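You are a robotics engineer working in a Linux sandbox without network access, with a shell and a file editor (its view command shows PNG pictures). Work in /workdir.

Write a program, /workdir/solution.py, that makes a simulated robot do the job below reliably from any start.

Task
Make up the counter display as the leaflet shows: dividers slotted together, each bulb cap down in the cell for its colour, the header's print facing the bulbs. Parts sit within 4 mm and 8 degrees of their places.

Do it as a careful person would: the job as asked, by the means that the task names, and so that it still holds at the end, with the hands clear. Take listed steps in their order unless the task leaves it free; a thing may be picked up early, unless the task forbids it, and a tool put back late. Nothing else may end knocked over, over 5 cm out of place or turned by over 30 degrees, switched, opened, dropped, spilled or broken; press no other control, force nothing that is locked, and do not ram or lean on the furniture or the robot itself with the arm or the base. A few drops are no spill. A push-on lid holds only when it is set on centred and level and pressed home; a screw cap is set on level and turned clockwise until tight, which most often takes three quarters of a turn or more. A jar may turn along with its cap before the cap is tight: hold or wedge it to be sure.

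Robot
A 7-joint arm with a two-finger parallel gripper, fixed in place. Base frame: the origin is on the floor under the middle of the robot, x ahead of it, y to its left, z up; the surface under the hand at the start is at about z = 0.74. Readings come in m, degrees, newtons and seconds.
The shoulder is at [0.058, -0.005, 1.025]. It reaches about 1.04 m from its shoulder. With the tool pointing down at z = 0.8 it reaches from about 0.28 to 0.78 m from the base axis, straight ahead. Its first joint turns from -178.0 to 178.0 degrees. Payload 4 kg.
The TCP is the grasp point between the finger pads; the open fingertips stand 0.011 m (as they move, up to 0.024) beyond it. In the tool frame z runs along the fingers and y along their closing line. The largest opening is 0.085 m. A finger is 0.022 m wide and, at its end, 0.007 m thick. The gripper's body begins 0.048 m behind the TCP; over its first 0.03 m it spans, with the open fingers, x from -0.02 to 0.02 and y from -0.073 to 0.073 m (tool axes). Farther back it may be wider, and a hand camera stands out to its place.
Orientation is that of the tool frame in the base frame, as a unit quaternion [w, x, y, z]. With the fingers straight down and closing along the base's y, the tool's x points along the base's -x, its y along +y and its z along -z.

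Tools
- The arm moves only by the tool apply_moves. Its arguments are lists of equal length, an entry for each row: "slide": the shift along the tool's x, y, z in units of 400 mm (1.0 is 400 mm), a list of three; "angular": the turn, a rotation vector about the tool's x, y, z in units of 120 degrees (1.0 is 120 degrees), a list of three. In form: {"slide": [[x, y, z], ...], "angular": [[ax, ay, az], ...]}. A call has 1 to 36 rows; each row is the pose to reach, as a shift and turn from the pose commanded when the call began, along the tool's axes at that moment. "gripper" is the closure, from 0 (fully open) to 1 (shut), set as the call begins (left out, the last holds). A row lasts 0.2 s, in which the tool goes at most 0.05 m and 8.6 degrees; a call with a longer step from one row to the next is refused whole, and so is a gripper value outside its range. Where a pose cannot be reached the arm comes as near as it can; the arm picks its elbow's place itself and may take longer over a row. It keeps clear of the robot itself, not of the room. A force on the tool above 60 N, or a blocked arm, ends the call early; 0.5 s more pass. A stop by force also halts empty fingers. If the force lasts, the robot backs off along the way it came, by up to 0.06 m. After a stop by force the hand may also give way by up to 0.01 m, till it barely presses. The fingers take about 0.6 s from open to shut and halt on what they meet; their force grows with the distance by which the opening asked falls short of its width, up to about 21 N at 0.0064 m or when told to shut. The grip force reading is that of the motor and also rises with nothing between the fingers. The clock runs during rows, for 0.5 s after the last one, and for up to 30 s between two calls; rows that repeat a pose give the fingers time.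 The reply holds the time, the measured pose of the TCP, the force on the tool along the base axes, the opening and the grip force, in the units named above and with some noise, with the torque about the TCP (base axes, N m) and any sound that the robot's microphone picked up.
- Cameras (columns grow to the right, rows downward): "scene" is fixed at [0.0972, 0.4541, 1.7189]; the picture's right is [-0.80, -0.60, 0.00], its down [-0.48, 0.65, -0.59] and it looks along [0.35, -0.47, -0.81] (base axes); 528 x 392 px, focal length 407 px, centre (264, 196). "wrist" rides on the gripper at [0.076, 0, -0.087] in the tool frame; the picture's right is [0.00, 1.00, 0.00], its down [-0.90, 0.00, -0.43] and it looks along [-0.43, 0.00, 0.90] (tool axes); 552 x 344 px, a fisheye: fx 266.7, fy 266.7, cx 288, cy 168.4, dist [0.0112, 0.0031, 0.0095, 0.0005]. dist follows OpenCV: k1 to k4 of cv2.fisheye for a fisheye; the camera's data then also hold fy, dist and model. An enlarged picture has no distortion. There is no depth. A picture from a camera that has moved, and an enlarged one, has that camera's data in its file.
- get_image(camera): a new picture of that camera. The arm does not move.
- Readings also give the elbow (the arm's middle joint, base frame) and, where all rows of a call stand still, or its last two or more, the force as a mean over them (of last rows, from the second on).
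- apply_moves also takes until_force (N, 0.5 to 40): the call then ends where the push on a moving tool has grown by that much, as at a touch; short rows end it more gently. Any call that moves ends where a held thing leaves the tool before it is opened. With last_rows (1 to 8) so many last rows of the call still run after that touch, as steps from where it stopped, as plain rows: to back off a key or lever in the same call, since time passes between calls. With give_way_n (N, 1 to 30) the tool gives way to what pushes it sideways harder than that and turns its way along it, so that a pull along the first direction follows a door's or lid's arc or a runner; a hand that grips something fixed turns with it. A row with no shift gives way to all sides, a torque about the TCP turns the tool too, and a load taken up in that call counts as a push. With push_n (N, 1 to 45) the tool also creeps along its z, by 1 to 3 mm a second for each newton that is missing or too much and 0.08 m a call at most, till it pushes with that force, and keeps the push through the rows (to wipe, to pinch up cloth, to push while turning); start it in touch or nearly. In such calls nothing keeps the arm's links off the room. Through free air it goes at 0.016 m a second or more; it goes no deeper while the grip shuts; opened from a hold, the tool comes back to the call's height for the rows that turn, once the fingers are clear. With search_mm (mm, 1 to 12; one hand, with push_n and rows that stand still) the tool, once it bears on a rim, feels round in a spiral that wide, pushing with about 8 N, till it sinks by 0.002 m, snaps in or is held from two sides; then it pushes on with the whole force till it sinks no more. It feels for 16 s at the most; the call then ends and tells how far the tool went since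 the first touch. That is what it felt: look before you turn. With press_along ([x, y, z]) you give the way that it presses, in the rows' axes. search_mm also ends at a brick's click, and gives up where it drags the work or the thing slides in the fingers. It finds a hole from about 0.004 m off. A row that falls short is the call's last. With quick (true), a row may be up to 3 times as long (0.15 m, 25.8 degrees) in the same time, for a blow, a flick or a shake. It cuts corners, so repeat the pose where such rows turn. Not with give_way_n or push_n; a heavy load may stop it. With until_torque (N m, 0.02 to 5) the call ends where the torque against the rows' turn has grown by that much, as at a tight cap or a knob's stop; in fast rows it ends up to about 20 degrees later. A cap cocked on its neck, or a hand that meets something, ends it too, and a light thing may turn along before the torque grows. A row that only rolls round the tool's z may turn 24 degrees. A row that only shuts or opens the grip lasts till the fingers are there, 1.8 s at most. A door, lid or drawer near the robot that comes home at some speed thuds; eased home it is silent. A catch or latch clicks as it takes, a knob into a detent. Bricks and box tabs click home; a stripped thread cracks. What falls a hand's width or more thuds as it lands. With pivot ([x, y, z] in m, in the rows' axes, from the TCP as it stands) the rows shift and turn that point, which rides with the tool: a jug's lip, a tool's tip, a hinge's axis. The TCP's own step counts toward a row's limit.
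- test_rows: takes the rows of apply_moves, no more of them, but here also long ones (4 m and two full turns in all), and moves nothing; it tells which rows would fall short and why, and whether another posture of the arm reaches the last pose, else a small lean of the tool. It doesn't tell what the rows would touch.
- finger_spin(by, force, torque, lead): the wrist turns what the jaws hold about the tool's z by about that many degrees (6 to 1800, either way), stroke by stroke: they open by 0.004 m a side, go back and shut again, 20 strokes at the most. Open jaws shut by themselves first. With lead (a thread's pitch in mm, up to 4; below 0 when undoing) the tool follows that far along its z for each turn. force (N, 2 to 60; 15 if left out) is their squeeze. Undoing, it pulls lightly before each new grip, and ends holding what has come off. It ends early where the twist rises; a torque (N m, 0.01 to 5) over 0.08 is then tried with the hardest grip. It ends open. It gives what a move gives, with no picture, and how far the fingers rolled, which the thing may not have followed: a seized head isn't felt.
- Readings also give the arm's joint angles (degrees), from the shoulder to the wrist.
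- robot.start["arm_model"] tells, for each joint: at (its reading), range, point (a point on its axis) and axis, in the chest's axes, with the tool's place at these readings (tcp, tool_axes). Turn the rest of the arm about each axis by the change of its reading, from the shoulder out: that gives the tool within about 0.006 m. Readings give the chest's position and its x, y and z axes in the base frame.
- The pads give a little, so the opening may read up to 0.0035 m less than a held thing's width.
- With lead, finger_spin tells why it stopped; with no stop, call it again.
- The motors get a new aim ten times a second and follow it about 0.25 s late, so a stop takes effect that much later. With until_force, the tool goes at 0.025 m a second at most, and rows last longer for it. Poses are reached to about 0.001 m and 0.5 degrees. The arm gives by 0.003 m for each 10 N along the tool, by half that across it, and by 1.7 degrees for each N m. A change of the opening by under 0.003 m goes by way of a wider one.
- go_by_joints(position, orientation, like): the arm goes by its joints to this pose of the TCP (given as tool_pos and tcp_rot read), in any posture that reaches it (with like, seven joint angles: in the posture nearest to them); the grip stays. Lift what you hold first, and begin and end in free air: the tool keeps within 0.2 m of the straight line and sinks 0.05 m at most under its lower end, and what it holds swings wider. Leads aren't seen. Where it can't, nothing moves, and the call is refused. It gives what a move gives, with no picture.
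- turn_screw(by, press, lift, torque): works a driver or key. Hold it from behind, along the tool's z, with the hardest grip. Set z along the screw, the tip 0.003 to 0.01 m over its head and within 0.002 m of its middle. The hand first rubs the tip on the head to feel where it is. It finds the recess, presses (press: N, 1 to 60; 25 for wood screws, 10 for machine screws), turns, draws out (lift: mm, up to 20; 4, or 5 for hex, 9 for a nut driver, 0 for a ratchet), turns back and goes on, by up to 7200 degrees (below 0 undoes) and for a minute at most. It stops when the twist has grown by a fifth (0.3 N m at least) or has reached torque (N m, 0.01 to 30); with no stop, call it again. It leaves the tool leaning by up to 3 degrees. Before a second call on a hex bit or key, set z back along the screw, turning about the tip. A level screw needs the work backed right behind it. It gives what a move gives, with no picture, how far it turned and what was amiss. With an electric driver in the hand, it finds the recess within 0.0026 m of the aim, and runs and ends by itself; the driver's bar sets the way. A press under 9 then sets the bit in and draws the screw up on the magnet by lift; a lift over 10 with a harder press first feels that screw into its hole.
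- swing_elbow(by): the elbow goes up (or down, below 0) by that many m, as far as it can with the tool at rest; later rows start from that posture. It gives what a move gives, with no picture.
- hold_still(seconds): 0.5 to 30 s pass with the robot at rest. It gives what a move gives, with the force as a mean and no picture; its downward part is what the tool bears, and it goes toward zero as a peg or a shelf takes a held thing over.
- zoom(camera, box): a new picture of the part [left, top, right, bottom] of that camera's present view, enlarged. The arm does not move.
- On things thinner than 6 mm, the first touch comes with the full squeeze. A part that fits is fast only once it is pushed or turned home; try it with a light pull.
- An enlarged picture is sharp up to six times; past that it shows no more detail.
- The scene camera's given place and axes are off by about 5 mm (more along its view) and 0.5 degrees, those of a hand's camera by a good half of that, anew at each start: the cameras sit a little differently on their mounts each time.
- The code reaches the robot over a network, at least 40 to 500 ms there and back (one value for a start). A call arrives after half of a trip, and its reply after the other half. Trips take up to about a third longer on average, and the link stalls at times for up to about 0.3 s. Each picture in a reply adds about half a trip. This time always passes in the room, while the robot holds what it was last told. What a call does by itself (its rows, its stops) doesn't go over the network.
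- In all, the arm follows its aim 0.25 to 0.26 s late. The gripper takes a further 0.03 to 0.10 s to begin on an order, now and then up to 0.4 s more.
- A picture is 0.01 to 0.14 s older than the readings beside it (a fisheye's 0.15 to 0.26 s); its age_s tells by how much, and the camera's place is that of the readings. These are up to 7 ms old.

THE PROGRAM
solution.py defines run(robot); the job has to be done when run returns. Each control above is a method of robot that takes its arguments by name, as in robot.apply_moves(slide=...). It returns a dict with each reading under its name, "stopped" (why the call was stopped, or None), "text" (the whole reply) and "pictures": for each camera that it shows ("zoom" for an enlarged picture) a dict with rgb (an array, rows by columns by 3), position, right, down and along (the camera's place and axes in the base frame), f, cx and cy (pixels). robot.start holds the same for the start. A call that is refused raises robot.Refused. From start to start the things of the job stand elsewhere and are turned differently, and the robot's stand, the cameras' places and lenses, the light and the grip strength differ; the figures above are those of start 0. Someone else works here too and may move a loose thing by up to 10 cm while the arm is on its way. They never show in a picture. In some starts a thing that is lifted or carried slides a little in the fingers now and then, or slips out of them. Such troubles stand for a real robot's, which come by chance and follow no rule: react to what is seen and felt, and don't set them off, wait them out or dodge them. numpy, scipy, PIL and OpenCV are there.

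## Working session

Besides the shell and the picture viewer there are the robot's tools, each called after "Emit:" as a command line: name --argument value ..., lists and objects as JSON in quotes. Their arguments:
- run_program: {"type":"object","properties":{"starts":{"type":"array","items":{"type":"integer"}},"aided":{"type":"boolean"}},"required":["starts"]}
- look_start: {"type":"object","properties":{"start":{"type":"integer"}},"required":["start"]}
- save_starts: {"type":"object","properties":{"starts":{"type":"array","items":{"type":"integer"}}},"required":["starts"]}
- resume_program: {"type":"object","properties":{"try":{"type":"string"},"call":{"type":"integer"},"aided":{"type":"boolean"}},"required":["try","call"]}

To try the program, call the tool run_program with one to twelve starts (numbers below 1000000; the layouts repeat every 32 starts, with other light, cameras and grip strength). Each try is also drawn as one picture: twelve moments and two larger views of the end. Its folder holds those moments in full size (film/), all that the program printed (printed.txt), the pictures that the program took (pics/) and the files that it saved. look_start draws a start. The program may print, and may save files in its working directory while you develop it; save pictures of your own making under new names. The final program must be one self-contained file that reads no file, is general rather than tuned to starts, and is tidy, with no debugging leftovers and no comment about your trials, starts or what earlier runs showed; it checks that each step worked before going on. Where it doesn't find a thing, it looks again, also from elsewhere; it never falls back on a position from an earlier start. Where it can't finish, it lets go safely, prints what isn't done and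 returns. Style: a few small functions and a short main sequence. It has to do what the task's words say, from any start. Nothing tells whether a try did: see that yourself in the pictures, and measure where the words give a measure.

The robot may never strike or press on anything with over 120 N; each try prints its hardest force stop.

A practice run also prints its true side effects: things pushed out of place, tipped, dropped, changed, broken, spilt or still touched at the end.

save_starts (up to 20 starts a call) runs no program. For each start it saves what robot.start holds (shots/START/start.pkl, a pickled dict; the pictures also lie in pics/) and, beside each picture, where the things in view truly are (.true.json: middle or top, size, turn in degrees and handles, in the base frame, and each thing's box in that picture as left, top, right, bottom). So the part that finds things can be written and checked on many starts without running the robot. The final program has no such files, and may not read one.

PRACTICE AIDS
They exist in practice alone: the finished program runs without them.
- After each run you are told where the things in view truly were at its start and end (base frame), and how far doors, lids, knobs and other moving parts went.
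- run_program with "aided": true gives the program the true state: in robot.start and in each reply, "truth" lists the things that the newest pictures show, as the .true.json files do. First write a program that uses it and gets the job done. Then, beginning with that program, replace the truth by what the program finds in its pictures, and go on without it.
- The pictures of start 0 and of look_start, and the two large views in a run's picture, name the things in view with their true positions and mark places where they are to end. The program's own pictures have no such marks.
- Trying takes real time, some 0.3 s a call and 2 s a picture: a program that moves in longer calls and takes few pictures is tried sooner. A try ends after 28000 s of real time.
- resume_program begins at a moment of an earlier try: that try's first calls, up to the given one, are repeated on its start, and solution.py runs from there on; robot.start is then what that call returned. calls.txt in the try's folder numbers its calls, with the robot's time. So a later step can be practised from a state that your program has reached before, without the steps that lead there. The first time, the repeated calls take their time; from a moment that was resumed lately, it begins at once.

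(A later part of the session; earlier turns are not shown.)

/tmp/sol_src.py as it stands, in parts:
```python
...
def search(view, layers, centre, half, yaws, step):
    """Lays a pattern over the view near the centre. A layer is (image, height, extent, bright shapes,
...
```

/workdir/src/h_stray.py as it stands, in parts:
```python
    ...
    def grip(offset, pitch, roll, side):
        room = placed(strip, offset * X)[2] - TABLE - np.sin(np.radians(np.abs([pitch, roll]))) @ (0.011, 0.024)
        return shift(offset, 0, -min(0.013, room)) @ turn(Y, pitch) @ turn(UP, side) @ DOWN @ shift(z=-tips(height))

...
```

Emit:
run_program --starts '[1043,1038,1039,1040,1045,1047]' --aided true

```text
start 1043: the program ran to its end; ended at 889 s after 371 calls; force stops 0; side effects: none; picture: runs/071_start1043/film.png
truly, at the start (base frame, m): display tray middle [0.439, 0.102, 0.769], turned 179.0 degrees; long divider middle [0.425, 0.401, 0.761], turned -75.0 degrees; long divider middle [0.465, 0.412, 0.761], turned -75.0 degrees; short divider middle [0.303, 0.368, 0.761], turned -75.0 degrees; short divider middle [0.344, 0.379, 0.761], turned -75.0 degrees; short divider middle [0.384, 0.39, 0.761], turned -75.0 degrees; header card middle [0.504, 0.422, 0.823], turned -75.0 degrees; yellow party bulb middle [0.258, 0.025, 0.776], turned 117.0 degrees; blue party bulb middle [0.532, -0.156, 0.776], turned -105.0 degrees; green party bulb middle [0.593, -0.295, 0.776], turned 100.0 degrees; red party bulb middle [0.646, -0.176, 0.776], turned 56.0 degrees; blue party bulb middle [0.284, -0.077, 0.776], turned -19.0 degrees; green party bulb middle [0.494, -0.431, 0.776], turned -9.0 degrees; red party bulb middle [0.373, -0.065, 0.776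], turned 71.0 degrees; yellow party bulb middle [0.502, -0.066, 0.776], turned 111.0 degrees; green party bulb middle [0.401, -0.483, 0.776], turned 0.0 degrees
truly, at the end (base frame, m): display tray middle [0.44, 0.102, 0.769], turned 180.0 degrees; long divider middle [0.439, 0.074, 0.775], turned 180.0 degrees; long divider middle [0.439, 0.137, 0.775], turned 180.0 degrees; short divider middle [0.304, 0.368, 0.761], turned -75.0 degrees; short divider middle [0.412, 0.106, 0.788], turned -90.0 degrees; short divider middle [0.501, 0.105, 0.775], turned -90.0 degrees; header card middle [0.508, 0.424, 0.823], turned -75.0 degrees; yellow party bulb middle [0.258, 0.025, 0.776], turned 117.0 degrees; blue party bulb middle [0.532, -0.156, 0.776], turned -105.0 degrees; green party bulb middle [0.593, -0.295, 0.776], turned 100.0 degrees; red party bulb middle [0.646, -0.176, 0.776], turned 56.0 degrees; blue party bulb middle [0.284, -0.077, 0.776], turned -19.0 degrees; green party bulb middle [0.494, -0.431, 0.776], turned -9.0 degrees; red party bulb middle [0.373, -0.065, 0.776], turned 71.0 degrees; yellow party bulb middle [0.502, -0.066, 0.776], turned 111.0 degrees; green party bulb middle [0.401, -0.483, 0.776], turned 0.0 degrees
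Going after a long divider again: staged.
Going after a long divider again: staged.
Going after a short divider again: staged.
Going after a short divider again: staged.
UNFINISHED a short divider could not be taken
DONE 3
calls 371 real s 720

start 1038: the program ran to its end; ended at 1060 s after 408 calls; force stops 0; side effects: none; picture: runs/071_start1038/film.png
truly, at the start (base frame, m): display tray middle [0.382, 0.456, 0.769], turned 45.0 degrees; long divider middle [0.166, 0.707, 0.761], turned -24.0 degrees; long divider middle [0.183, 0.745, 0.761], turned -24.0 degrees; short divider middle [0.116, 0.591, 0.761], turned -24.0 degrees; short divider middle [0.133, 0.63, 0.761], turned -24.0 degrees; short divider middle [0.15, 0.668, 0.761], turned -24.0 degrees; header card middle [0.199, 0.781, 0.823], turned -24.0 degrees; yellow party bulb middle [0.598, 0.312, 0.776], turned 72.0 degrees; blue party bulb middle [0.732, 0.099, 0.776], turned 112.0 degrees; green party bulb middle [0.726, 0.32, 0.776], turned 100.0 degrees; red party bulb middle [0.665, -0.001, 0.776], turned -103.0 degrees; blue party bulb middle [0.573, 0.169, 0.78], turned -45.0 degrees; green party bulb middle [0.495, 0.058, 0.776], turned -51.0 degrees; red party bulb middle [0.158, 0.42, 0.776], turned -32.0 degrees; yellow party bulb middle [0.23, 0.295, 0.776], turned -20.0 degrees; green party bulb middle [0.406, 0.251, 0.776], turned -44.0 degrees
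truly, at the end (base frame, m): display tray middle [0.382, 0.456, 0.769], turned 45.0 degrees; long divider middle [0.363, 0.476, 0.775], turned 45.0 degrees; long divider middle [0.406, 0.431, 0.775], turned 45.0 degrees; short divider middle [0.116, 0.592, 0.761], turned -24.0 degrees; short divider middle [0.411, 0.469, 0.801], turned -45.0 degrees; short divider middle [0.34, 0.409, 0.775], turned -46.0 degrees; header card middle [0.199, 0.781, 0.823], turned -24.0 degrees; yellow party bulb middle [0.598, 0.312, 0.776], turned 72.0 degrees; blue party bulb middle [0.732, 0.099, 0.776], turned 112.0 degrees; green party bulb middle [0.726, 0.32, 0.776], turned 100.0 degrees; red party bulb middle [0.665, -0.001, 0.776], turned -103.0 degrees; blue party bulb middle [0.573, 0.169, 0.78], turned -45.0 degrees; green party bulb middle [0.495, 0.058, 0.776], turned -51.0 degrees; red party bulb middle [0.158, 0.42, 0.776], turned -32.0 degrees; yellow party bulb middle [0.23, 0.295, 0.776], turned -20.0 degrees; green party bulb middle [0.406, 0.251, 0.776], turned -44.0 degrees
Going after a long divider again: staged.
Going after a long divider again: staged.
Going after a short divider again: staged.
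Going after a short divider again: staged.
UNFINISHED a short divider could not be taken
DONE 3
calls 408 real s 809

start 1039: the program ran to its end; ended at 781 s after 302 calls; force stops 0; side effects: none; picture: runs/071_start1039/film.png
truly, at the start (base frame, m): display tray middle [0.51, -0.04, 0.769], turned -89.0 degrees; long divider middle [0.485, 0.281, 0.761], turned -111.0 degrees; long divider middle [0.524, 0.266, 0.761], turned -111.0 degrees; short divider middle [0.367, 0.327, 0.761], turned -111.0 degrees; short divider middle [0.406, 0.312, 0.761], turned -111.0 degrees; short divider middle [0.446, 0.296, 0.761], turned -111.0 degrees; header card middle [0.561, 0.252, 0.823], turned -111.0 degrees; yellow party bulb middle [0.757, -0.314, 0.776], turned -57.0 degrees; blue party bulb middle [0.617, -0.232, 0.776], turned -172.0 degrees; green party bulb middle [0.586, -0.563, 0.776], turned -107.0 degrees; red party bulb middle [0.537, -0.262, 0.78], turned -90.0 degrees; blue party bulb middle [0.298, -0.386, 0.776], turned 29.0 degrees; green party bulb middle [0.306, -0.516, 0.776], turned -142.0 degrees; red party bulb middle [0.357, -0.023, 0.776], turned 162.0 degrees; yellow party bulb middle [0.325, -0.256, 0.776], turned 9.0 degrees; green party bulb middle [0.657, -0.419, 0.776], turned 35.0 degrees
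truly, at the end (base frame, m): display tray middle [0.51, -0.04, 0.769], turned -89.0 degrees; long divider middle [0.531, -0.032, 0.784], turned -88.0 degrees; long divider middle [0.466, -0.073, 0.785], turned 91.0 degrees; short divider middle [0.369, 0.326, 0.761], turned -111.0 degrees; short divider middle [0.408, 0.311, 0.761], turned -111.0 degrees; short divider middle [0.447, 0.296, 0.761], turned -111.0 degrees; header card middle [0.561, 0.251, 0.823], turned -111.0 degrees; yellow party bulb middle [0.757, -0.314, 0.776], turned -57.0 degrees; blue party bulb middle [0.617, -0.232, 0.776], turned -172.0 degrees; green party bulb middle [0.586, -0.563, 0.776], turned -107.0 degrees; red party bulb middle [0.537, -0.262, 0.78], turned -90.0 degrees; blue party bulb middle [0.298, -0.386, 0.776], turned 29.0 degrees; green party bulb middle [0.306, -0.516, 0.776], turned -142.0 degrees; red party bulb middle [0.357, -0.023, 0.776], turned 162.0 degrees; yellow party bulb middle [0.325, -0.256, 0.776], turned 9.0 degrees; green party bulb middle [0.657, -0.419, 0.776], turned 35.0 degrees
Going after a long divider again: staged.
Going after a long divider again: staged.
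UNFINISHED a long divider could not be taken
DONE 1
calls 302 real s 669

start 1040: the program ran to its end; ended at 680 s after 264 calls; force stops 0; side effects: none; picture: runs/071_start1040/film.png
truly, at the start (base frame, m): display tray middle [0.251, 0.424, 0.769], turned -124.0 degrees; long divider middle [0.073, 0.684, 0.761], turned -34.0 degrees; long divider middle [0.096, 0.718, 0.761], turned -34.0 degrees; short divider middle [0.003, 0.579, 0.761], turned -34.0 degrees; short divider middle [0.026, 0.614, 0.761], turned -34.0 degrees; short divider middle [0.05, 0.649, 0.761], turned -34.0 degrees; header card middle [0.118, 0.751, 0.823], turned -34.0 degrees; yellow party bulb middle [0.375, 0.597, 0.776], turned 148.0 degrees; blue party bulb middle [0.466, 0.076, 0.776], turned 56.0 degrees; green party bulb middle [0.756, 0.342, 0.776], turned 29.0 degrees; red party bulb middle [0.611, 0.449, 0.776], turned 127.0 degrees; blue party bulb middle [0.473, 0.484, 0.776], turned 26.0 degrees; green party bulb middle [0.647, 0.062, 0.776], turned -73.0 degrees; red party bulb middle [0.654, 0.363, 0.776], turned -101.0 degrees; yellow party bulb middle [0.494, 0.248, 0.78], turned -45.0 degrees; green party bulb middle [0.551, -0.003, 0.776], turned 31.0 degrees
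truly, at the end (base frame, m): display tray middle [0.251, 0.424, 0.769], turned -124.0 degrees; long divider middle [0.306, 0.39, 0.784], turned 56.0 degrees; long divider middle [0.096, 0.719, 0.761], turned -34.0 degrees; short divider middle [0.003, 0.579, 0.761], turned -34.0 degrees; short divider middle [0.026, 0.614, 0.761], turned -34.0 degrees; short divider middle [0.05, 0.649, 0.761], turned -34.0 degrees; header card middle [0.118, 0.751, 0.823], turned -34.0 degrees; yellow party bulb middle [0.375, 0.597, 0.776], turned 148.0 degrees; blue party bulb middle [0.466, 0.076, 0.776], turned 56.0 degrees; red party bulb middle [0.611, 0.449, 0.776], turned 127.0 degrees; blue party bulb middle [0.473, 0.484, 0.776], turned 26.0 degrees; green party bulb middle [0.647, 0.062, 0.776], turned -73.0 degrees; red party bulb middle [0.654, 0.363, 0.776], turned -101.0 degrees; yellow party bulb middle [0.494, 0.248, 0.78], turned -45.0 degrees; green party bulb middle [0.551, -0.003, 0.776], turned 31.0 degrees; red party bulb middle [0.301, 0.231, 0.776], turned 37.0 degrees
Going after a long divider again: staged.
UNFINISHED a long divider could not be taken
DONE 0
calls 264 real s 499

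start 1045: the program ran to its end; ended at 808 s after 344 calls; force stops 0; side effects: none; picture: runs/071_start1045/film.png
truly, at the start (base frame, m): display tray middle [0.413, 0.106, 0.769], turned 3.0 degrees; long divider middle [0.439, 0.435, 0.761], turned -89.0 degrees; long divider middle [0.481, 0.436, 0.761], turned -89.0 degrees; short divider middle [0.313, 0.433, 0.761], turned -89.0 degrees; short divider middle [0.355, 0.434, 0.761], turned -89.0 degrees; short divider middle [0.397, 0.434, 0.761], turned -89.0 degrees; header card middle [0.52, 0.437, 0.823], turned -89.0 degrees; yellow party bulb middle [0.655, -0.015, 0.776], turned -122.0 degrees; blue party bulb middle [0.63, -0.1, 0.776], turned -169.0 degrees; green party bulb middle [0.313, -0.263, 0.776], turned 20.0 degrees; red party bulb middle [0.512, -0.408, 0.776], turned -86.0 degrees; blue party bulb middle [0.315, -0.361, 0.776], turned -83.0 degrees; green party bulb middle [0.715, -0.254, 0.776], turned 108.0 degrees; red party bulb middle [0.622, 0.108, 0.776], turned -143.0 degrees; yellow party bulb middle [0.625, -0.315, 0.776], turned 34.0 degrees; green party bulb middle [0.555, -0.052, 0.776], turned 95.0 degrees
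truly, at the end (base frame, m): display tray middle [0.413, 0.106, 0.769], turned 3.0 degrees; long divider middle [0.412, 0.134, 0.775], turned -177.0 degrees; long divider middle [0.415, 0.072, 0.775], turned -177.0 degrees; short divider middle [0.313, 0.433, 0.761], turned -89.0 degrees; short divider middle [0.355, 0.433, 0.761], turned -89.0 degrees; short divider middle [0.316, 0.097, 0.788], turned -87.0 degrees; header card middle [0.52, 0.436, 0.823], turned -89.0 degrees; yellow party bulb middle [0.655, -0.015, 0.776], turned -122.0 degrees; blue party bulb middle [0.63, -0.1, 0.776], turned -169.0 degrees; green party bulb middle [0.313, -0.263, 0.776], turned 20.0 degrees; red party bulb middle [0.512, -0.408, 0.776], turned -86.0 degrees; blue party bulb middle [0.315, -0.361, 0.776], turned -83.0 degrees; red party bulb middle [0.622, 0.108, 0.776], turned -143.0 degrees; yellow party bulb middle [0.625, -0.315, 0.776], turned 34.0 degrees; green party bulb middle [0.555, -0.052, 0.776], turned 95.0 degrees; red party bulb middle [0.286, -0.065, 0.776], turned 2.0 degrees
Going after a long divider again: staged.
Going after a long divider again: staged.
Going after a short divider again: staged.
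UNFINISHED a short divider could not be taken
DONE 2
calls 344 real s 654

start 1047: the program ran to its end; ended at 911 s after 385 calls; force stops 0; side effects: none; picture: runs/071_start1047/film.png
truly, at the start (base frame, m): display tray middle [0.419, 0.126, 0.769], turned 90.0 degrees; long divider middle [0.562, 0.423, 0.761], turned -98.0 degrees; long divider middle [0.604, 0.418, 0.761], turned -98.0 degrees; short divider middle [0.437, 0.44, 0.761], turned -98.0 degrees; short divider middle [0.479, 0.434, 0.761], turned -98.0 degrees; short divider middle [0.52, 0.429, 0.761], turned -98.0 degrees; header card middle [0.643, 0.412, 0.823], turned -98.0 degrees; yellow party bulb middle [0.621, -0.147, 0.776], turned 7.0 degrees; blue party bulb middle [0.306, -0.217, 0.776], turned -64.0 degrees; green party bulb middle [0.665, -0.064, 0.776], turned -108.0 degrees; red party bulb middle [0.574, 0.035, 0.776], turned -57.0 degrees; blue party bulb middle [0.44, -0.055, 0.776], turned 128.0 degrees; green party bulb middle [0.413, -0.4, 0.776], turned 166.0 degrees; red party bulb middle [0.547, -0.375, 0.776], turned 3.0 degrees; yellow party bulb middle [0.619, -0.222, 0.776], turned 66.0 degrees; green party bulb middle [0.413, -0.298, 0.78], turned -90.0 degrees
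truly, at the end (base frame, m): display tray middle [0.418, 0.125, 0.769], turned 90.0 degrees; long divider middle [0.39, 0.126, 0.775], turned -90.0 degrees; long divider middle [0.453, 0.126, 0.775], turned -90.0 degrees; short divider middle [0.397, 0.155, 0.805], turned 180.0 degrees; short divider middle [0.421, 0.126, 0.775], turned 180.0 degrees; short divider middle [0.421, 0.064, 0.775], turned 180.0 degrees; header card middle [0.647, 0.411, 0.823], turned -98.0 degrees; yellow party bulb middle [0.621, -0.147, 0.776], turned 7.0 degrees; blue party bulb middle [0.306, -0.217, 0.776], turned -64.0 degrees; green party bulb middle [0.665, -0.064, 0.776], turned -108.0 degrees; red party bulb middle [0.574, 0.035, 0.776], turned -57.0 degrees; blue party bulb middle [0.44, -0.055, 0.776], turned 128.0 degrees; green party bulb middle [0.413, -0.4, 0.776], turned 166.0 degrees; red party bulb middle [0.547, -0.375, 0.776], turned 3.0 degrees; yellow party bulb middle [0.619, -0.222, 0.776], turned 66.0 degrees; green party bulb middle [0.413, -0.298, 0.78], turned -90.0 degrees
Going after a long divider again: staged.
Going after a long divider again: staged.
Going after a short divider again: staged.
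Going after a short divider again: staged.
Going after a short divider again: staged.
UNFINISHED a short divider could not be taken
DONE 4
calls 385 real s 726
```

```bash
cd /workdir; cat > /tmp/slips.py <<'E'
import glob,re,os,numpy as np
seen=set()
for f in sorted(glob.glob('/workdir/runs/*/log.txt')):
    L=open(f).read().split('\n'); grip=None
    for i,l in enumerate(L):
        m=re.match(r"  #(\d+) apply_moves (\{.*?\}) t=([\d.]+) p=\[([^\]]*)\].* w=([\d.]+)",l)
        if not m: continue
        p=np.array(eval('['+m[4]+']')); t=float(m[3]); w=float(m[5])
        if "'gripper': 1.0" in m[2]: grip=(t,p,w,int(m[1]))
        if 'left the tool' in l and grip and any('slipped' in x for x in L[i:i+3]):
            key=(f.split('_start')[1].split('/')[0],round(grip[2],2),tuple(np.round(grip[1],1)))
            if key in seen: continue
            seen.add(key)
            print(f.split('/')[-2],'w %.4f'%grip[2],'dt %.1f'%(t-grip[0]),'calls',int(m[1])-grip[3],'moved %.3f'%np.linalg.norm((p-grip[1])[:2]),'z %.3f'%p[2],m[2],re.search(r'row \d+',l)[0] if re.search(r'row \d+',l) else '')
E
python /tmp/slips.py
```

```text
027_start25 w 0.0026 dt 4.4 calls 2 moved 0.093 z 0.969 {'rows': 20} row 8
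027_start27 w 0.0026 dt 4.3 calls 2 moved 0.029 z 0.970 {'rows': 22} row 7
028_start16 w 0.0026 dt 2.5 calls 1 moved 0.000 z 0.817 {'rows': 7} row 7
033_start36 w 0.0035 dt 2.3 calls 1 moved 0.000 z 0.939 {'rows': 7} row 7
033_start38 w 0.0024 dt 4.5 calls 2 moved 0.078 z 0.969 {'rows': 20} row 9
038_start65 w 0.0024 dt 4.3 calls 2 moved 0.036 z 0.971 {'rows': 22} row 7
042_start110 w 0.0058 dt 2.3 calls 1 moved 0.002 z 0.938 {'rows': 7} row 7
042_start126 w 0.0026 dt 4.3 calls 2 moved 0.106 z 0.970 {'rows': 16} row 8
044_start129 w 0.0024 dt 4.6 calls 2 moved 0.054 z 0.969 {'rows': 19} row 8
044_start133 w 0.0022 dt 2.2 calls 1 moved 0.001 z 0.817 {'rows': 7} row 7
047_start161 w 0.0023 dt 4.2 calls 2 moved 0.038 z 0.970 {'rows': 22} row 7
048_start142 w 0.0063 dt 2.4 calls 1 moved 0.004 z 0.935 {'rows': 7} row 7
048_start145 w 0.0022 dt 4.0 calls 2 moved 0.047 z 0.970 {'rows': 22} row 7
048_start151 w 0.0023 dt 4.5 calls 2 moved 0.086 z 0.970 {'rows': 20} row 9
049_start164 w 0.0027 dt 2.4 calls 1 moved 0.001 z 0.818 {'rows': 7} row 7
049_start166 w 0.0027 dt 2.4 calls 1 moved 0.001 z 0.818 {'rows': 7} row 7
049_start178 w 0.0027 dt 2.5 calls 1 moved 0.001 z 0.937 {'rows': 7} row 7
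057_start1027 w 0.0025 dt 4.5 calls 2 moved 0.026 z 0.969 {'rows': 7} row 7
058_start1030 w 0.0025 dt 4.2 calls 2 moved 0.012 z 0.968 {'rows': 7} row 7
060_start1006 w 0.0023 dt 6.2 calls 3 moved 0.113 z 1.047 {'rows': 10} row 7
060_start1016 w 0.0025 dt 4.3 calls 2 moved 0.143 z 0.971 {'rows': 16} row 9
060_start1025 w 0.0026 dt 4.5 calls 2 moved 0.018 z 0.969 {'rows': 21} row 7
061_start1016 w 0.0024 dt 4.2 calls 2 moved 0.004 z 0.968 {'rows': 7} row 7
061_start1025 w 0.0023 dt 2.4 calls 1 moved 0.001 z 0.818 {'rows': 7} row 7
062_start1007 w 0.0023 dt 4.1 calls 2 moved 0.001 z 0.968 {'rows': 7} row 7
064_start1018 w 0.0025 dt 2.3 calls 1 moved 0.001 z 0.817 {'rows': 7} row 7
065_start1001 w 0.0028 dt 2.6 calls 1 moved 0.001 z 0.819 {'rows': 7} row 7
065_start1015 w 0.0024 dt 4.4 calls 2 moved 0.005 z 0.969 {'rows': 7} row 7
066_start1015 w 0.0024 dt 4.2 calls 2 moved 0.026 z 0.969 {'rows': 16} row 6
068_start1017 w 0.0022 dt 2.1 calls 1 moved 0.000 z 0.818 {'rows': 7} row 7
```

```bash
cd /workdir; for s in 1043 1038 1039 1040 1045 1047; do echo == $s; grep -E "NOTE (test|landed|fell|divider not)|seated ends" runs/071_start$s/log.txt | grep -v "ends None" | sed 's/np.float64//g' | cut -c1-200 | head -18; done; grep -h "Going after" runs/05[123]_*/printed.txt runs/069_*/printed.txt | sort | uniq -c
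```

```text
== 1043
NOTE test drop long divider 0.088 [-0.0019 -0.0012]
NOTE landed [([0.439, 0.075, 0.775], 179.0, 0)] [0.439 0.074 0.788]
   seated ends [0.3 0.6]
NOTE fell into its seat
NOTE test drop long divider 0.099 [-0.0055 -0.0062]
NOTE landed [([0.439, 0.075, 0.775], 179.0, 0), ([0.434, 0.13, 0.784], 179.0, 4)] [0.44  0.136 0.788]
   seated ends [ 7.5 21.4]
   seated ends [0.7 0.6]
NOTE test drop short divider 0.08 [-0.0067 -0.0068]
NOTE landed [([0.494, 0.101, 0.801], -91.0, 0)] [0.501 0.104 0.788]
   seated ends [12.3 12.1]
   seated ends [-0.7 -0.1]
NOTE test drop short divider 0.037 [-0.0317 -0.0032]
NOTE landed [([0.409, 0.102, 0.801], -90.0, 0), ([0.501, 0.105, 0.775], -90.0, 0)] [0.44  0.105 0.788]
== 1038
NOTE test drop long divider 0.073 [-0.0002 -0.0005]
NOTE landed [([0.363, 0.476, 0.775], 45.0, 0)] [0.363 0.476 0.788]
   seated ends [0.1 0.1]
NOTE fell into its seat
NOTE test drop long divider 0.009 [0.0014 0.0067]
NOTE landed [([0.363, 0.476, 0.775], 45.0, 0), ([0.418, 0.428, 0.773], -135.0, 90)] [0.407 0.432 0.788]
   seated ends [0.1 0.1]
NOTE test drop short divider 0.093 [ 0.0001 -0.0007]
NOTE landed [([0.341, 0.409, 0.775], -46.0, 0)] [0.341 0.41  0.788]
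   seated ends [ 3.4 -2.4]
NOTE fell into its seat
NOTE test drop short divider 0.038 [0.0256 0.0159]
NOTE landed [([0.411, 0.469, 0.801], -45.0, 0), ([0.34, 0.409, 0.775], -46.0, 0)] [0.384 0.453 0.788]
== 1039
NOTE test drop long divider 0.03 [-0.0074  0.0051]
NOTE landed [([0.531, -0.032, 0.784], -88.0, 4)] [ 0.537 -0.039  0.788]
   seated ends [ 6.5 -6. ]
NOTE fell into its seat
NOTE test drop long divider 0.066 [-0.0122 -0.0326]
NOTE landed [([0.531, -0.032, 0.784], -88.0, 4), ([0.465, -0.073, 0.785], 91.0, 5)] [ 0.475 -0.041  0.788]
   seated ends [ -8.1 -25.4]
   seated ends [ -8.9 -24.4]
   seated ends [ -9.  -24.3]
   seated ends [ -8.9 -24.1]
   seated ends [ -8.  -25.1]
== 1040
NOTE test drop long divider 0.11 [ 0.0284 -0.0226]
NOTE landed [([0.306, 0.39, 0.784], 56.0, 4)] [0.274 0.409 0.788]
== 1045
NOTE test drop long divider 0.094 [-0.0018 -0.0006]
NOTE landed [([0.412, 0.134, 0.775], -177.0, 0)] [0.411 0.133 0.788]
   seated ends [-0.1  0.3]
NOTE fell into its seat
NOTE test drop long divider 0.051 [-0.0004  0.0011]
NOTE landed [([0.412, 0.134, 0.775], -177.0, 0), ([0.415, 0.072, 0.775], -177.0, 0)] [0.414 0.071 0.788]
   seated ends [-0.9 -0.1]
NOTE fell into its seat
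NOTE test drop short divider 0.038 [-0.0346 -0.0007]
NOTE landed [([0.316, 0.097, 0.788], -87.0, 0)] [0.351 0.099 0.788]
== 1047
NOTE test drop long divider 0.073 [0.001  0.0017]
NOTE landed [([0.392, 0.125, 0.775], -90.0, 0)] [0.392 0.125 0.788]
   seated ends [ 0.2 -0.1]
NOTE fell into its seat
NOTE test drop long divider 0.067 [ 0.0005 -0.0003]
NOTE landed [([0.392, 0.125, 0.775], -90.0, 0), ([0.454, 0.125, 0.775], -90.0, 0)] [0.454 0.125 0.788]
   seated ends [-0.4  0.1]
NOTE fell into its seat
NOTE test drop short divider 0.024 [-0.0027  0.0038]
NOTE landed [([0.419, 0.068, 0.801], 180.0, 0)] [0.423 0.063 0.788]
   seated ends [1.1 1.5]
NOTE test drop short divider 0.078 [-0.0037 -0.0007]
NOTE landed [([0.418, 0.125, 0.789], 180.0, 2), ([0.422, 0.063, 0.775], 180.0, 0)] [0.423 0.125 0.788]
   seated ends [ 8.3 15.2]
   seated ends [-1.  -0.3]
NOTE test drop short divider 0.062 [-0.0302 -0.0326]
NOTE landed [([0.397, 0.155, 0.805], 180.0, 4), ([0.421, 0.126, 0.775], 180.0, 0), ([0.421, 0.064, 0.775], 180.0, 2)] [0.423 0.187 0.788]
      1 Going after a long divider again: a thing slipped out of the fingers.
      1 Going after a short divider again: a thing slipped out of the fingers.
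```

```bash
cd /workdir; ls; ls src; wc -l src/*.py; cat src/i_seat.py
```

```text
build.py
dev
ends
lg.sh
mont.py
pics
runs
shots
solution.py
src
start0
v
a_head.py
b_view.py
c_arm.py
d_find.py
e_job.py
f_put.py
g_cards.py
h_bulbs.py
h_stray.py
i_seat.py
z_main.py
  145 src/a_head.py
  145 src/b_view.py
  197 src/c_arm.py
  246 src/d_find.py
  192 src/e_job.py
   78 src/f_put.py
  154 src/g_cards.py
  161 src/h_bulbs.py
  155 src/h_stray.py
  126 src/i_seat.py
   38 src/z_main.py
 1637 total


# ---------------------------------------------------------------- seating the cards

ENTRY = {"long divider": RIM - FLOOR, "short divider": CARD_SIZE["long divider"][2]}  # the first touch above the seat


def stands_seated(bench, kind, seat):
    """Looks from the side, where a raised end shows as a shift of the divider's top edge."""
    card = bench.tray @ seat
    sides = [card @ shift(y=y) @ turn(UP, 90) for y in (0.13, -0.13)]
    view = next(looks_along(bench, min(sides, key=lambda side: abs(norm(side[:3, 3] - SHOULDER) - 0.5)), 0.19))
    tray, _ = fit_tray([view], bench.tray, bench.arm.mount)
    card = card if tray is None else tray @ seat
    seen = fit_card(view, kind, card)
    ends = np.outer((-0.5, 0.5), CARD_SIZE[kind][0] * X)
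    trace('   seated ends', None if seen is None else (placed(inv(card) @ seen, ends)[:, 1] * 1000).round(1)) #DEV
    return seen is not None and np.abs(placed(inv(card) @ seen, ends)[:, 1]).max() < 0.007


def seat_divider(bench, kind, seat, held):
    """Puts the divider in the hand into the tray, and lifts it again if it is not down at both ends."""
    arm = bench.arm
    for _ in range(3):
        if not put(bench, seat, held, card_outline(kind), ENTRY[kind], lambda view, card: fit_ends(view, kind, card)):
            break
        let_go(arm, 0.013)
        if stands_seated(bench, kind, seat):
            return
        trace('NOTE divider not seated') #DEV
        pinch = bench.tray @ seat @ inv(held)
        arm.travel(pinch @ shift(z=-0.045), CARD_GAP)
        if not lift_card(arm, kind, pinch, held):
            raise Slipped(f"a {kind} could not be lifted again")
    raise Unfinished(f"a {kind} would not go in")


def ease_header_in(bench, seat, held):
    """Lowers the header before the tray's back wall, leans it on the wall and eases it down into the slot. Where a
    corner bears on the slot's end, the moment about the bottom edge tells which way to go. True once it is down."""
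    arm, (along, back) = bench.arm, bench.tray[:3, :2].T
    down = bench.tray @ seat @ inv(held)
    lever = down[:3, 3] - placed(bench.tray @ seat, -CARD_SIZE["header"][2] * UP)
    before = shift(*(BACK_RIM - SEAT - 0.006) * UP - 0.005 * back) @ down
    if not arm.feel(before, 2.5):
        return False
    arm.trim(before)
    arm.line(shift(*0.009 * back) @ arm.pose, 0.003)
    for _ in range(40):
        offset = (arm.measured - down)[:3, 3]
        if offset[2] < 0.024 or abs(offset @ along) > 0.015:
            break
        arm.follow([shift(z=-0.002) @ arm.pose] * 3)
        moment = (arm.torque + np.cross(lever, arm.force)) @ back
        trace('   header at', ((arm.measured - down)[:3, 3] @ bench.tray[:3, :3] * 1000).round(1), arm.force, round(moment, 2)) #DEV
        if arm.force[2] > 5 or (arm.force[2] > 1.5 and abs(moment) > 0.22):
            trace('NOTE header sidestep', np.sign(moment)) #DEV
            lifted = shift(z=0.004) @ arm.pose
            arm.follow([lifted] + [shift(*0.004 * np.sign(moment) * along) @ lifted] * 2)
    arm.feel(shift(z=-0.028) @ arm.pose)
    trace('   short of seat', arm.measured[2, 3] - down[2, 3]) #DEV
    return arm.measured[2, 3] - down[2, 3] < 0.012


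def seat_header(bench, seat, held):
    """Puts the header in the hand into its slot, rests it on the back wall and checks that its print shows."""
    arm = bench.arm
    for _ in range(4):
        aim(bench, seat, held, card_outline("header"), lambda view, card: None)
        if ease_header_in(bench, seat, held):
            arm.line(shift(*0.002 * bench.tray[:3, 1]) @ arm.pose, 0.001)
            trace('   leaned', ((arm.measured @ held - bench.tray @ seat)[:3, 3] @ bench.tray[:3, :3] * 1000).round(1), arm.force) #DEV
            let_go(arm, 0.013)
            view = next(looks_along(bench, bench.tray @ shift(0, -CELL, FLOOR) @ turn(UP, 90), 0.36))
            trace('NOTE header print', print_share(view, bench.tray @ seat)) #DEV
            if print_share(view, bench.tray @ seat) < 0.1:
                raise Unfinished("the header's print is not seen behind the bulbs")
            return
        arm.line(shift(z=0.04) @ arm.pose, 0.01)
    raise Unfinished("the header would not go in")


def take_raised(bench, slot, seat):
    """Feels from the top down for a divider that has dropped part of the way into its seat. Returns as take_card."""
    arm, kind, card = bench.arm, RACK_SLOTS[slot], bench.tray @ seat
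    plan = plan_card_grip(bench, slot, card, seat, "standing")
    if plan is None:
        return None
    grip, lean, place, _ = plan
    pinches = [shift(z=share * ENTRY[kind]) @ card @ lean @ grip for share in (1, 0.5, 0)]
    arm.travel(pinches[0] @ shift(z=-0.045), CARD_GAP)
    return (place, inv(grip)) if any(lift_card(arm, kind, pinch, inv(grip)) for pinch in pinches) else None


def bring_card(bench, slot, seat, attempt):
    """One try at bringing a card to its seat; True if it is there. A divider that has slipped may lie flat, or
    have dropped into its seat, or stand in the rack."""
    kind = RACK_SLOTS[slot]
    astray = attempt > 0 and kind != "header"
    strip = find_stray(bench, slot, min(attempt, 2)) if astray else None
    if strip is not None:
        taken = take_stray(bench, slot, strip, seat)
    elif astray and stands_seated(bench, kind, seat):
        trace('NOTE fell into its seat') #DEV
        return True
    else:
        taken = take_card(bench, slot, seat, astray) or (take_raised(bench, slot, seat) if astray else None)
    if taken is not None:
        seat_header(bench, *taken) if kind == "header" else seat_divider(bench, kind, *taken)
    return taken is not None


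def set_card(bench, slot, seat):
    """Takes the card from its slot in the rack to its seat in the tray, and goes after it if it slips."""
    kind = RACK_SLOTS[slot]
    for attempt in range(8):
        try:
            if bring_card(bench, slot, seat, attempt):
                bench.slots.remove(slot)
                bench.seated.append((kind, seat))
                return
        except Slipped as trouble:
            print(f"Going after a {kind} again: {trouble}.")
            trace('NOTE card slipped') #DEV
            let_go(bench.arm, CARD_GAP)
    raise Unfinished(f"a {kind} could not be taken")
```

```bash
cd /workdir; cat build.py; cat src/z_main.py; cat dev/ed.py; diff -r /tmp/src_069 src
```

```text
import sys; sys.path.insert(0,'/workdir/dev')
from lib import source
if len(sys.argv)>1 and sys.argv[1]=='final':
    t=source()
else:
    t=source(True)+(open(sys.argv[1]).read() if len(sys.argv)>1 else '')
    t+='''

import sys; sys.path.insert(0,'/workdir/dev')
import wrap as DEV
trace=DEV.trace
_run=run
def run(robot):
    import traceback,time
    t0=time.time()
    try: _run(DEV.Rec(robot))
    except Exception: traceback.print_exc(file=sys.stdout)
    print('calls',DEV.REC.n,'real s',round(time.time()-t0))
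'''
compile(t,'solution.py','exec'); open('/workdir/solution.py','w').write(t); print(len(t.splitlines()),'lines')


# ---------------------------------------------------------------- the job

def make_up_display(bench):
    survey(bench)
    read_leaflet(bench)
    find_rack(bench)
    top = FLOOR + CARD_SIZE["long divider"][2]
    for slot, y in ((0.042, CELL / 2), (0.084, -CELL / 2)):
        set_card(bench, slot, shift(0, y, top))
    for slot, x in ((0.0, -CELL), (-0.042, 0), (-0.084, CELL)):
        set_card(bench, slot, shift(x, 0, top) @ turn(UP, 90))
    for row in np.reshape(bench.plan, (3, 4)):
        for colour in row:
            set_bulb(bench, colour)
        check_bulbs(bench)
    set_card(bench, LAST_SLOT, shift(0, HEADER_SLOT, SEAT + CARD_SIZE["header"][2]))


def withdraw(bench):
    """Sets down what the hand still holds and raises the hand clear of everything."""
    arm = bench.arm
    with contextlib.suppress(Unfinished, Slipped, arm.robot.Refused):
        if len(arm.load):
            put_aside(bench)
    with contextlib.suppress(Unfinished, arm.robot.Refused):
        look_at(bench, arm.pose[:3, 3] * [1, 1, 0] + TABLE * UP, 0.4)


def run(robot):
    bench = Bench(Arm(robot))
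    try:
        make_up_display(bench)
    except Exception as trouble:
        left = [RACK_SLOTS[slot] for slot in bench.slots] + ["bulb"] * (len(CELLS) - bench.filled)
        print(f"Not finished: {trouble}. Not in place:", ", ".join(f"{left.count(k)} x {k}" for k in sorted(set(left))))
        withdraw(bench)
def sub(f,a,b):
    f='/workdir/'+(f if '/' in f else 'src/'+f); t=open(f).read(); assert t.count(a)==1,(f,a,t.count(a)); open(f,'w').write(t.replace(a,b))
def cut(f,a,b,new):
    f='/workdir/'+(f if '/' in f else 'src/'+f); t=open(f).read(); assert t.count(a)==1,(f,a,t.count(a)); i=t.index(a); j=t.index(b,i+1) if b else len(t); open(f,'w').write(t[:i]+new+t[j:])
diff -r /tmp/src_069/g_cards.py src/g_cards.py
22c22
<     """Chooses how to hold a card: (tool in the card's frame, the hand's lean across the card, its seat), or None.
---
>     """Chooses how to hold a card: (tool in the card's frame, the hand's lean across it, its seat, the cost), or None.
60c60
<     return best and poses(*best)
---
>     return best and (*poses(*best), sum(costs(*best)))
143c143
<     grip, lean, place = plan
---
>     grip, lean, place, _ = plan
diff -r /tmp/src_069/h_stray.py src/h_stray.py
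76c76,77
<         return 0 if plan_card_grip(bench, slot, on_edge(bench.tray @ places[index]), seat, "lying") else np.inf
---
>         plan = plan_card_grip(bench, slot, on_edge(bench.tray @ places[index]), seat, "lying")
>         return np.inf if plan is None else max(0.0, plan[-1] - 55)
151c152
<     grip, lean, place = plan
---
>     grip, lean, place, _ = plan
diff -r /tmp/src_069/i_seat.py src/i_seat.py
4a5,7
> ENTRY = {"long divider": RIM - FLOOR, "short divider": CARD_SIZE["long divider"][2]}  # the first touch above the seat
> 
> 
20c23
<     arm, entry = bench.arm, RIM - FLOOR if kind == "long divider" else CARD_SIZE[kind][2]
---
>     arm = bench.arm
22c25
<         if not put(bench, seat, held, card_outline(kind), entry, lambda view, card: fit_ends(view, kind, card)):
---
>         if not put(bench, seat, held, card_outline(kind), ENTRY[kind], lambda view, card: fit_ends(view, kind, card)):
79a83,112
> def take_raised(bench, slot, seat):
>     """Feels from the top down for a divider that has dropped part of the way into its seat. Returns as take_card."""
>     arm, kind, card = bench.arm, RACK_SLOTS[slot], bench.tray @ seat
>     plan = plan_card_grip(bench, slot, card, seat, "standing")
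>     if plan is None:
>         return None
>     grip, lean, place, _ = plan
>     pinches = [shift(z=share * ENTRY[kind]) @ card @ lean @ grip for share in (1, 0.5, 0)]
>     arm.travel(pinches[0] @ shift(z=-0.045), CARD_GAP)
>     return (place, inv(grip)) if any(lift_card(arm, kind, pinch, inv(grip)) for pinch in pinches) else None
> 
> 
> def bring_card(bench, slot, seat, attempt):
>     """One try at bringing a card to its seat; True if it is there. A divider that has slipped may lie flat, or
>     have dropped into its seat, or stand in the rack."""
>     kind = RACK_SLOTS[slot]
>     astray = attempt > 0 and kind != "header"
>     strip = find_stray(bench, slot, min(attempt, 2)) if astray else None
>     if strip is not None:
>         taken = take_stray(bench, slot, strip, seat)
>     elif astray and stands_seated(bench, kind, seat):
>         trace('NOTE fell into its seat') #DEV
>         return True
>     else:
>         taken = take_card(bench, slot, seat, astray) or (take_raised(bench, slot, seat) if astray else None)
>     if taken is not None:
>         seat_header(bench, *taken) if kind == "header" else seat_divider(bench, kind, *taken)
>     return taken is not None
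> 
> 
85,92c118,121
<             strip = find_stray(bench, slot, min(attempt, 2)) if attempt and kind != "header" else None
<             taken = take_card(bench, slot, seat, attempt > 0) if strip is None else take_stray(bench, slot, strip, seat)
<             if taken is None:
<                 continue
<             seat_header(bench, *taken) if kind == "header" else seat_divider(bench, kind, *taken)
<             bench.slots.remove(slot)
<             bench.seated.append((kind, seat))
<             return
---
>             if bring_card(bench, slot, seat, attempt):
>                 bench.slots.remove(slot)
>                 bench.seated.append((kind, seat))
>                 return
```

```bash
cd /workdir; ls runs | tail -30; grep -rh "seated ends" runs/*/printed.txt 2>/dev/null | head -3; cat lg.sh
```

```text
067_start1003
067_start1006
067_start1010
067_start1019
068_start1003
068_start1008
068_start1017
068_start1030
069_start1036
069_start1037
069_start1038
069_start1039
069_start1040
069_start1041
069_start1042
069_start1043
069_start1044
069_start1045
069_start1046
069_start1047
070_start1036
070_start1037
070_start1041
070_start1043
071_start1038
071_start1039
071_start1040
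071_start1043
071_start1045
071_start1047
#!/bin/bash
# lg.sh run from to : compact log between call numbers
f=runs/$1/log.txt
awk -v a=${2:-0} -v b=${3:-9999} '/^  #/{n=substr($1,2)+0} n>=a&&n<=b' $f | sed -e 's/ j=\[[^]]*\]//' -e 's/apply_moves/mv/' -e "s/get_image {'camera': 'wrist'}.*/img/" -e 's/ T=\[[^]]*\]//' -e "s/'//g" -e 's/until_force/uf/' -e 's/the force on the tool changed by as much as was asked/force/' -e 's/; the commanded pose is now the measured one//' -e 's/np.float64//g' | cut -c1-${4:-200}
```

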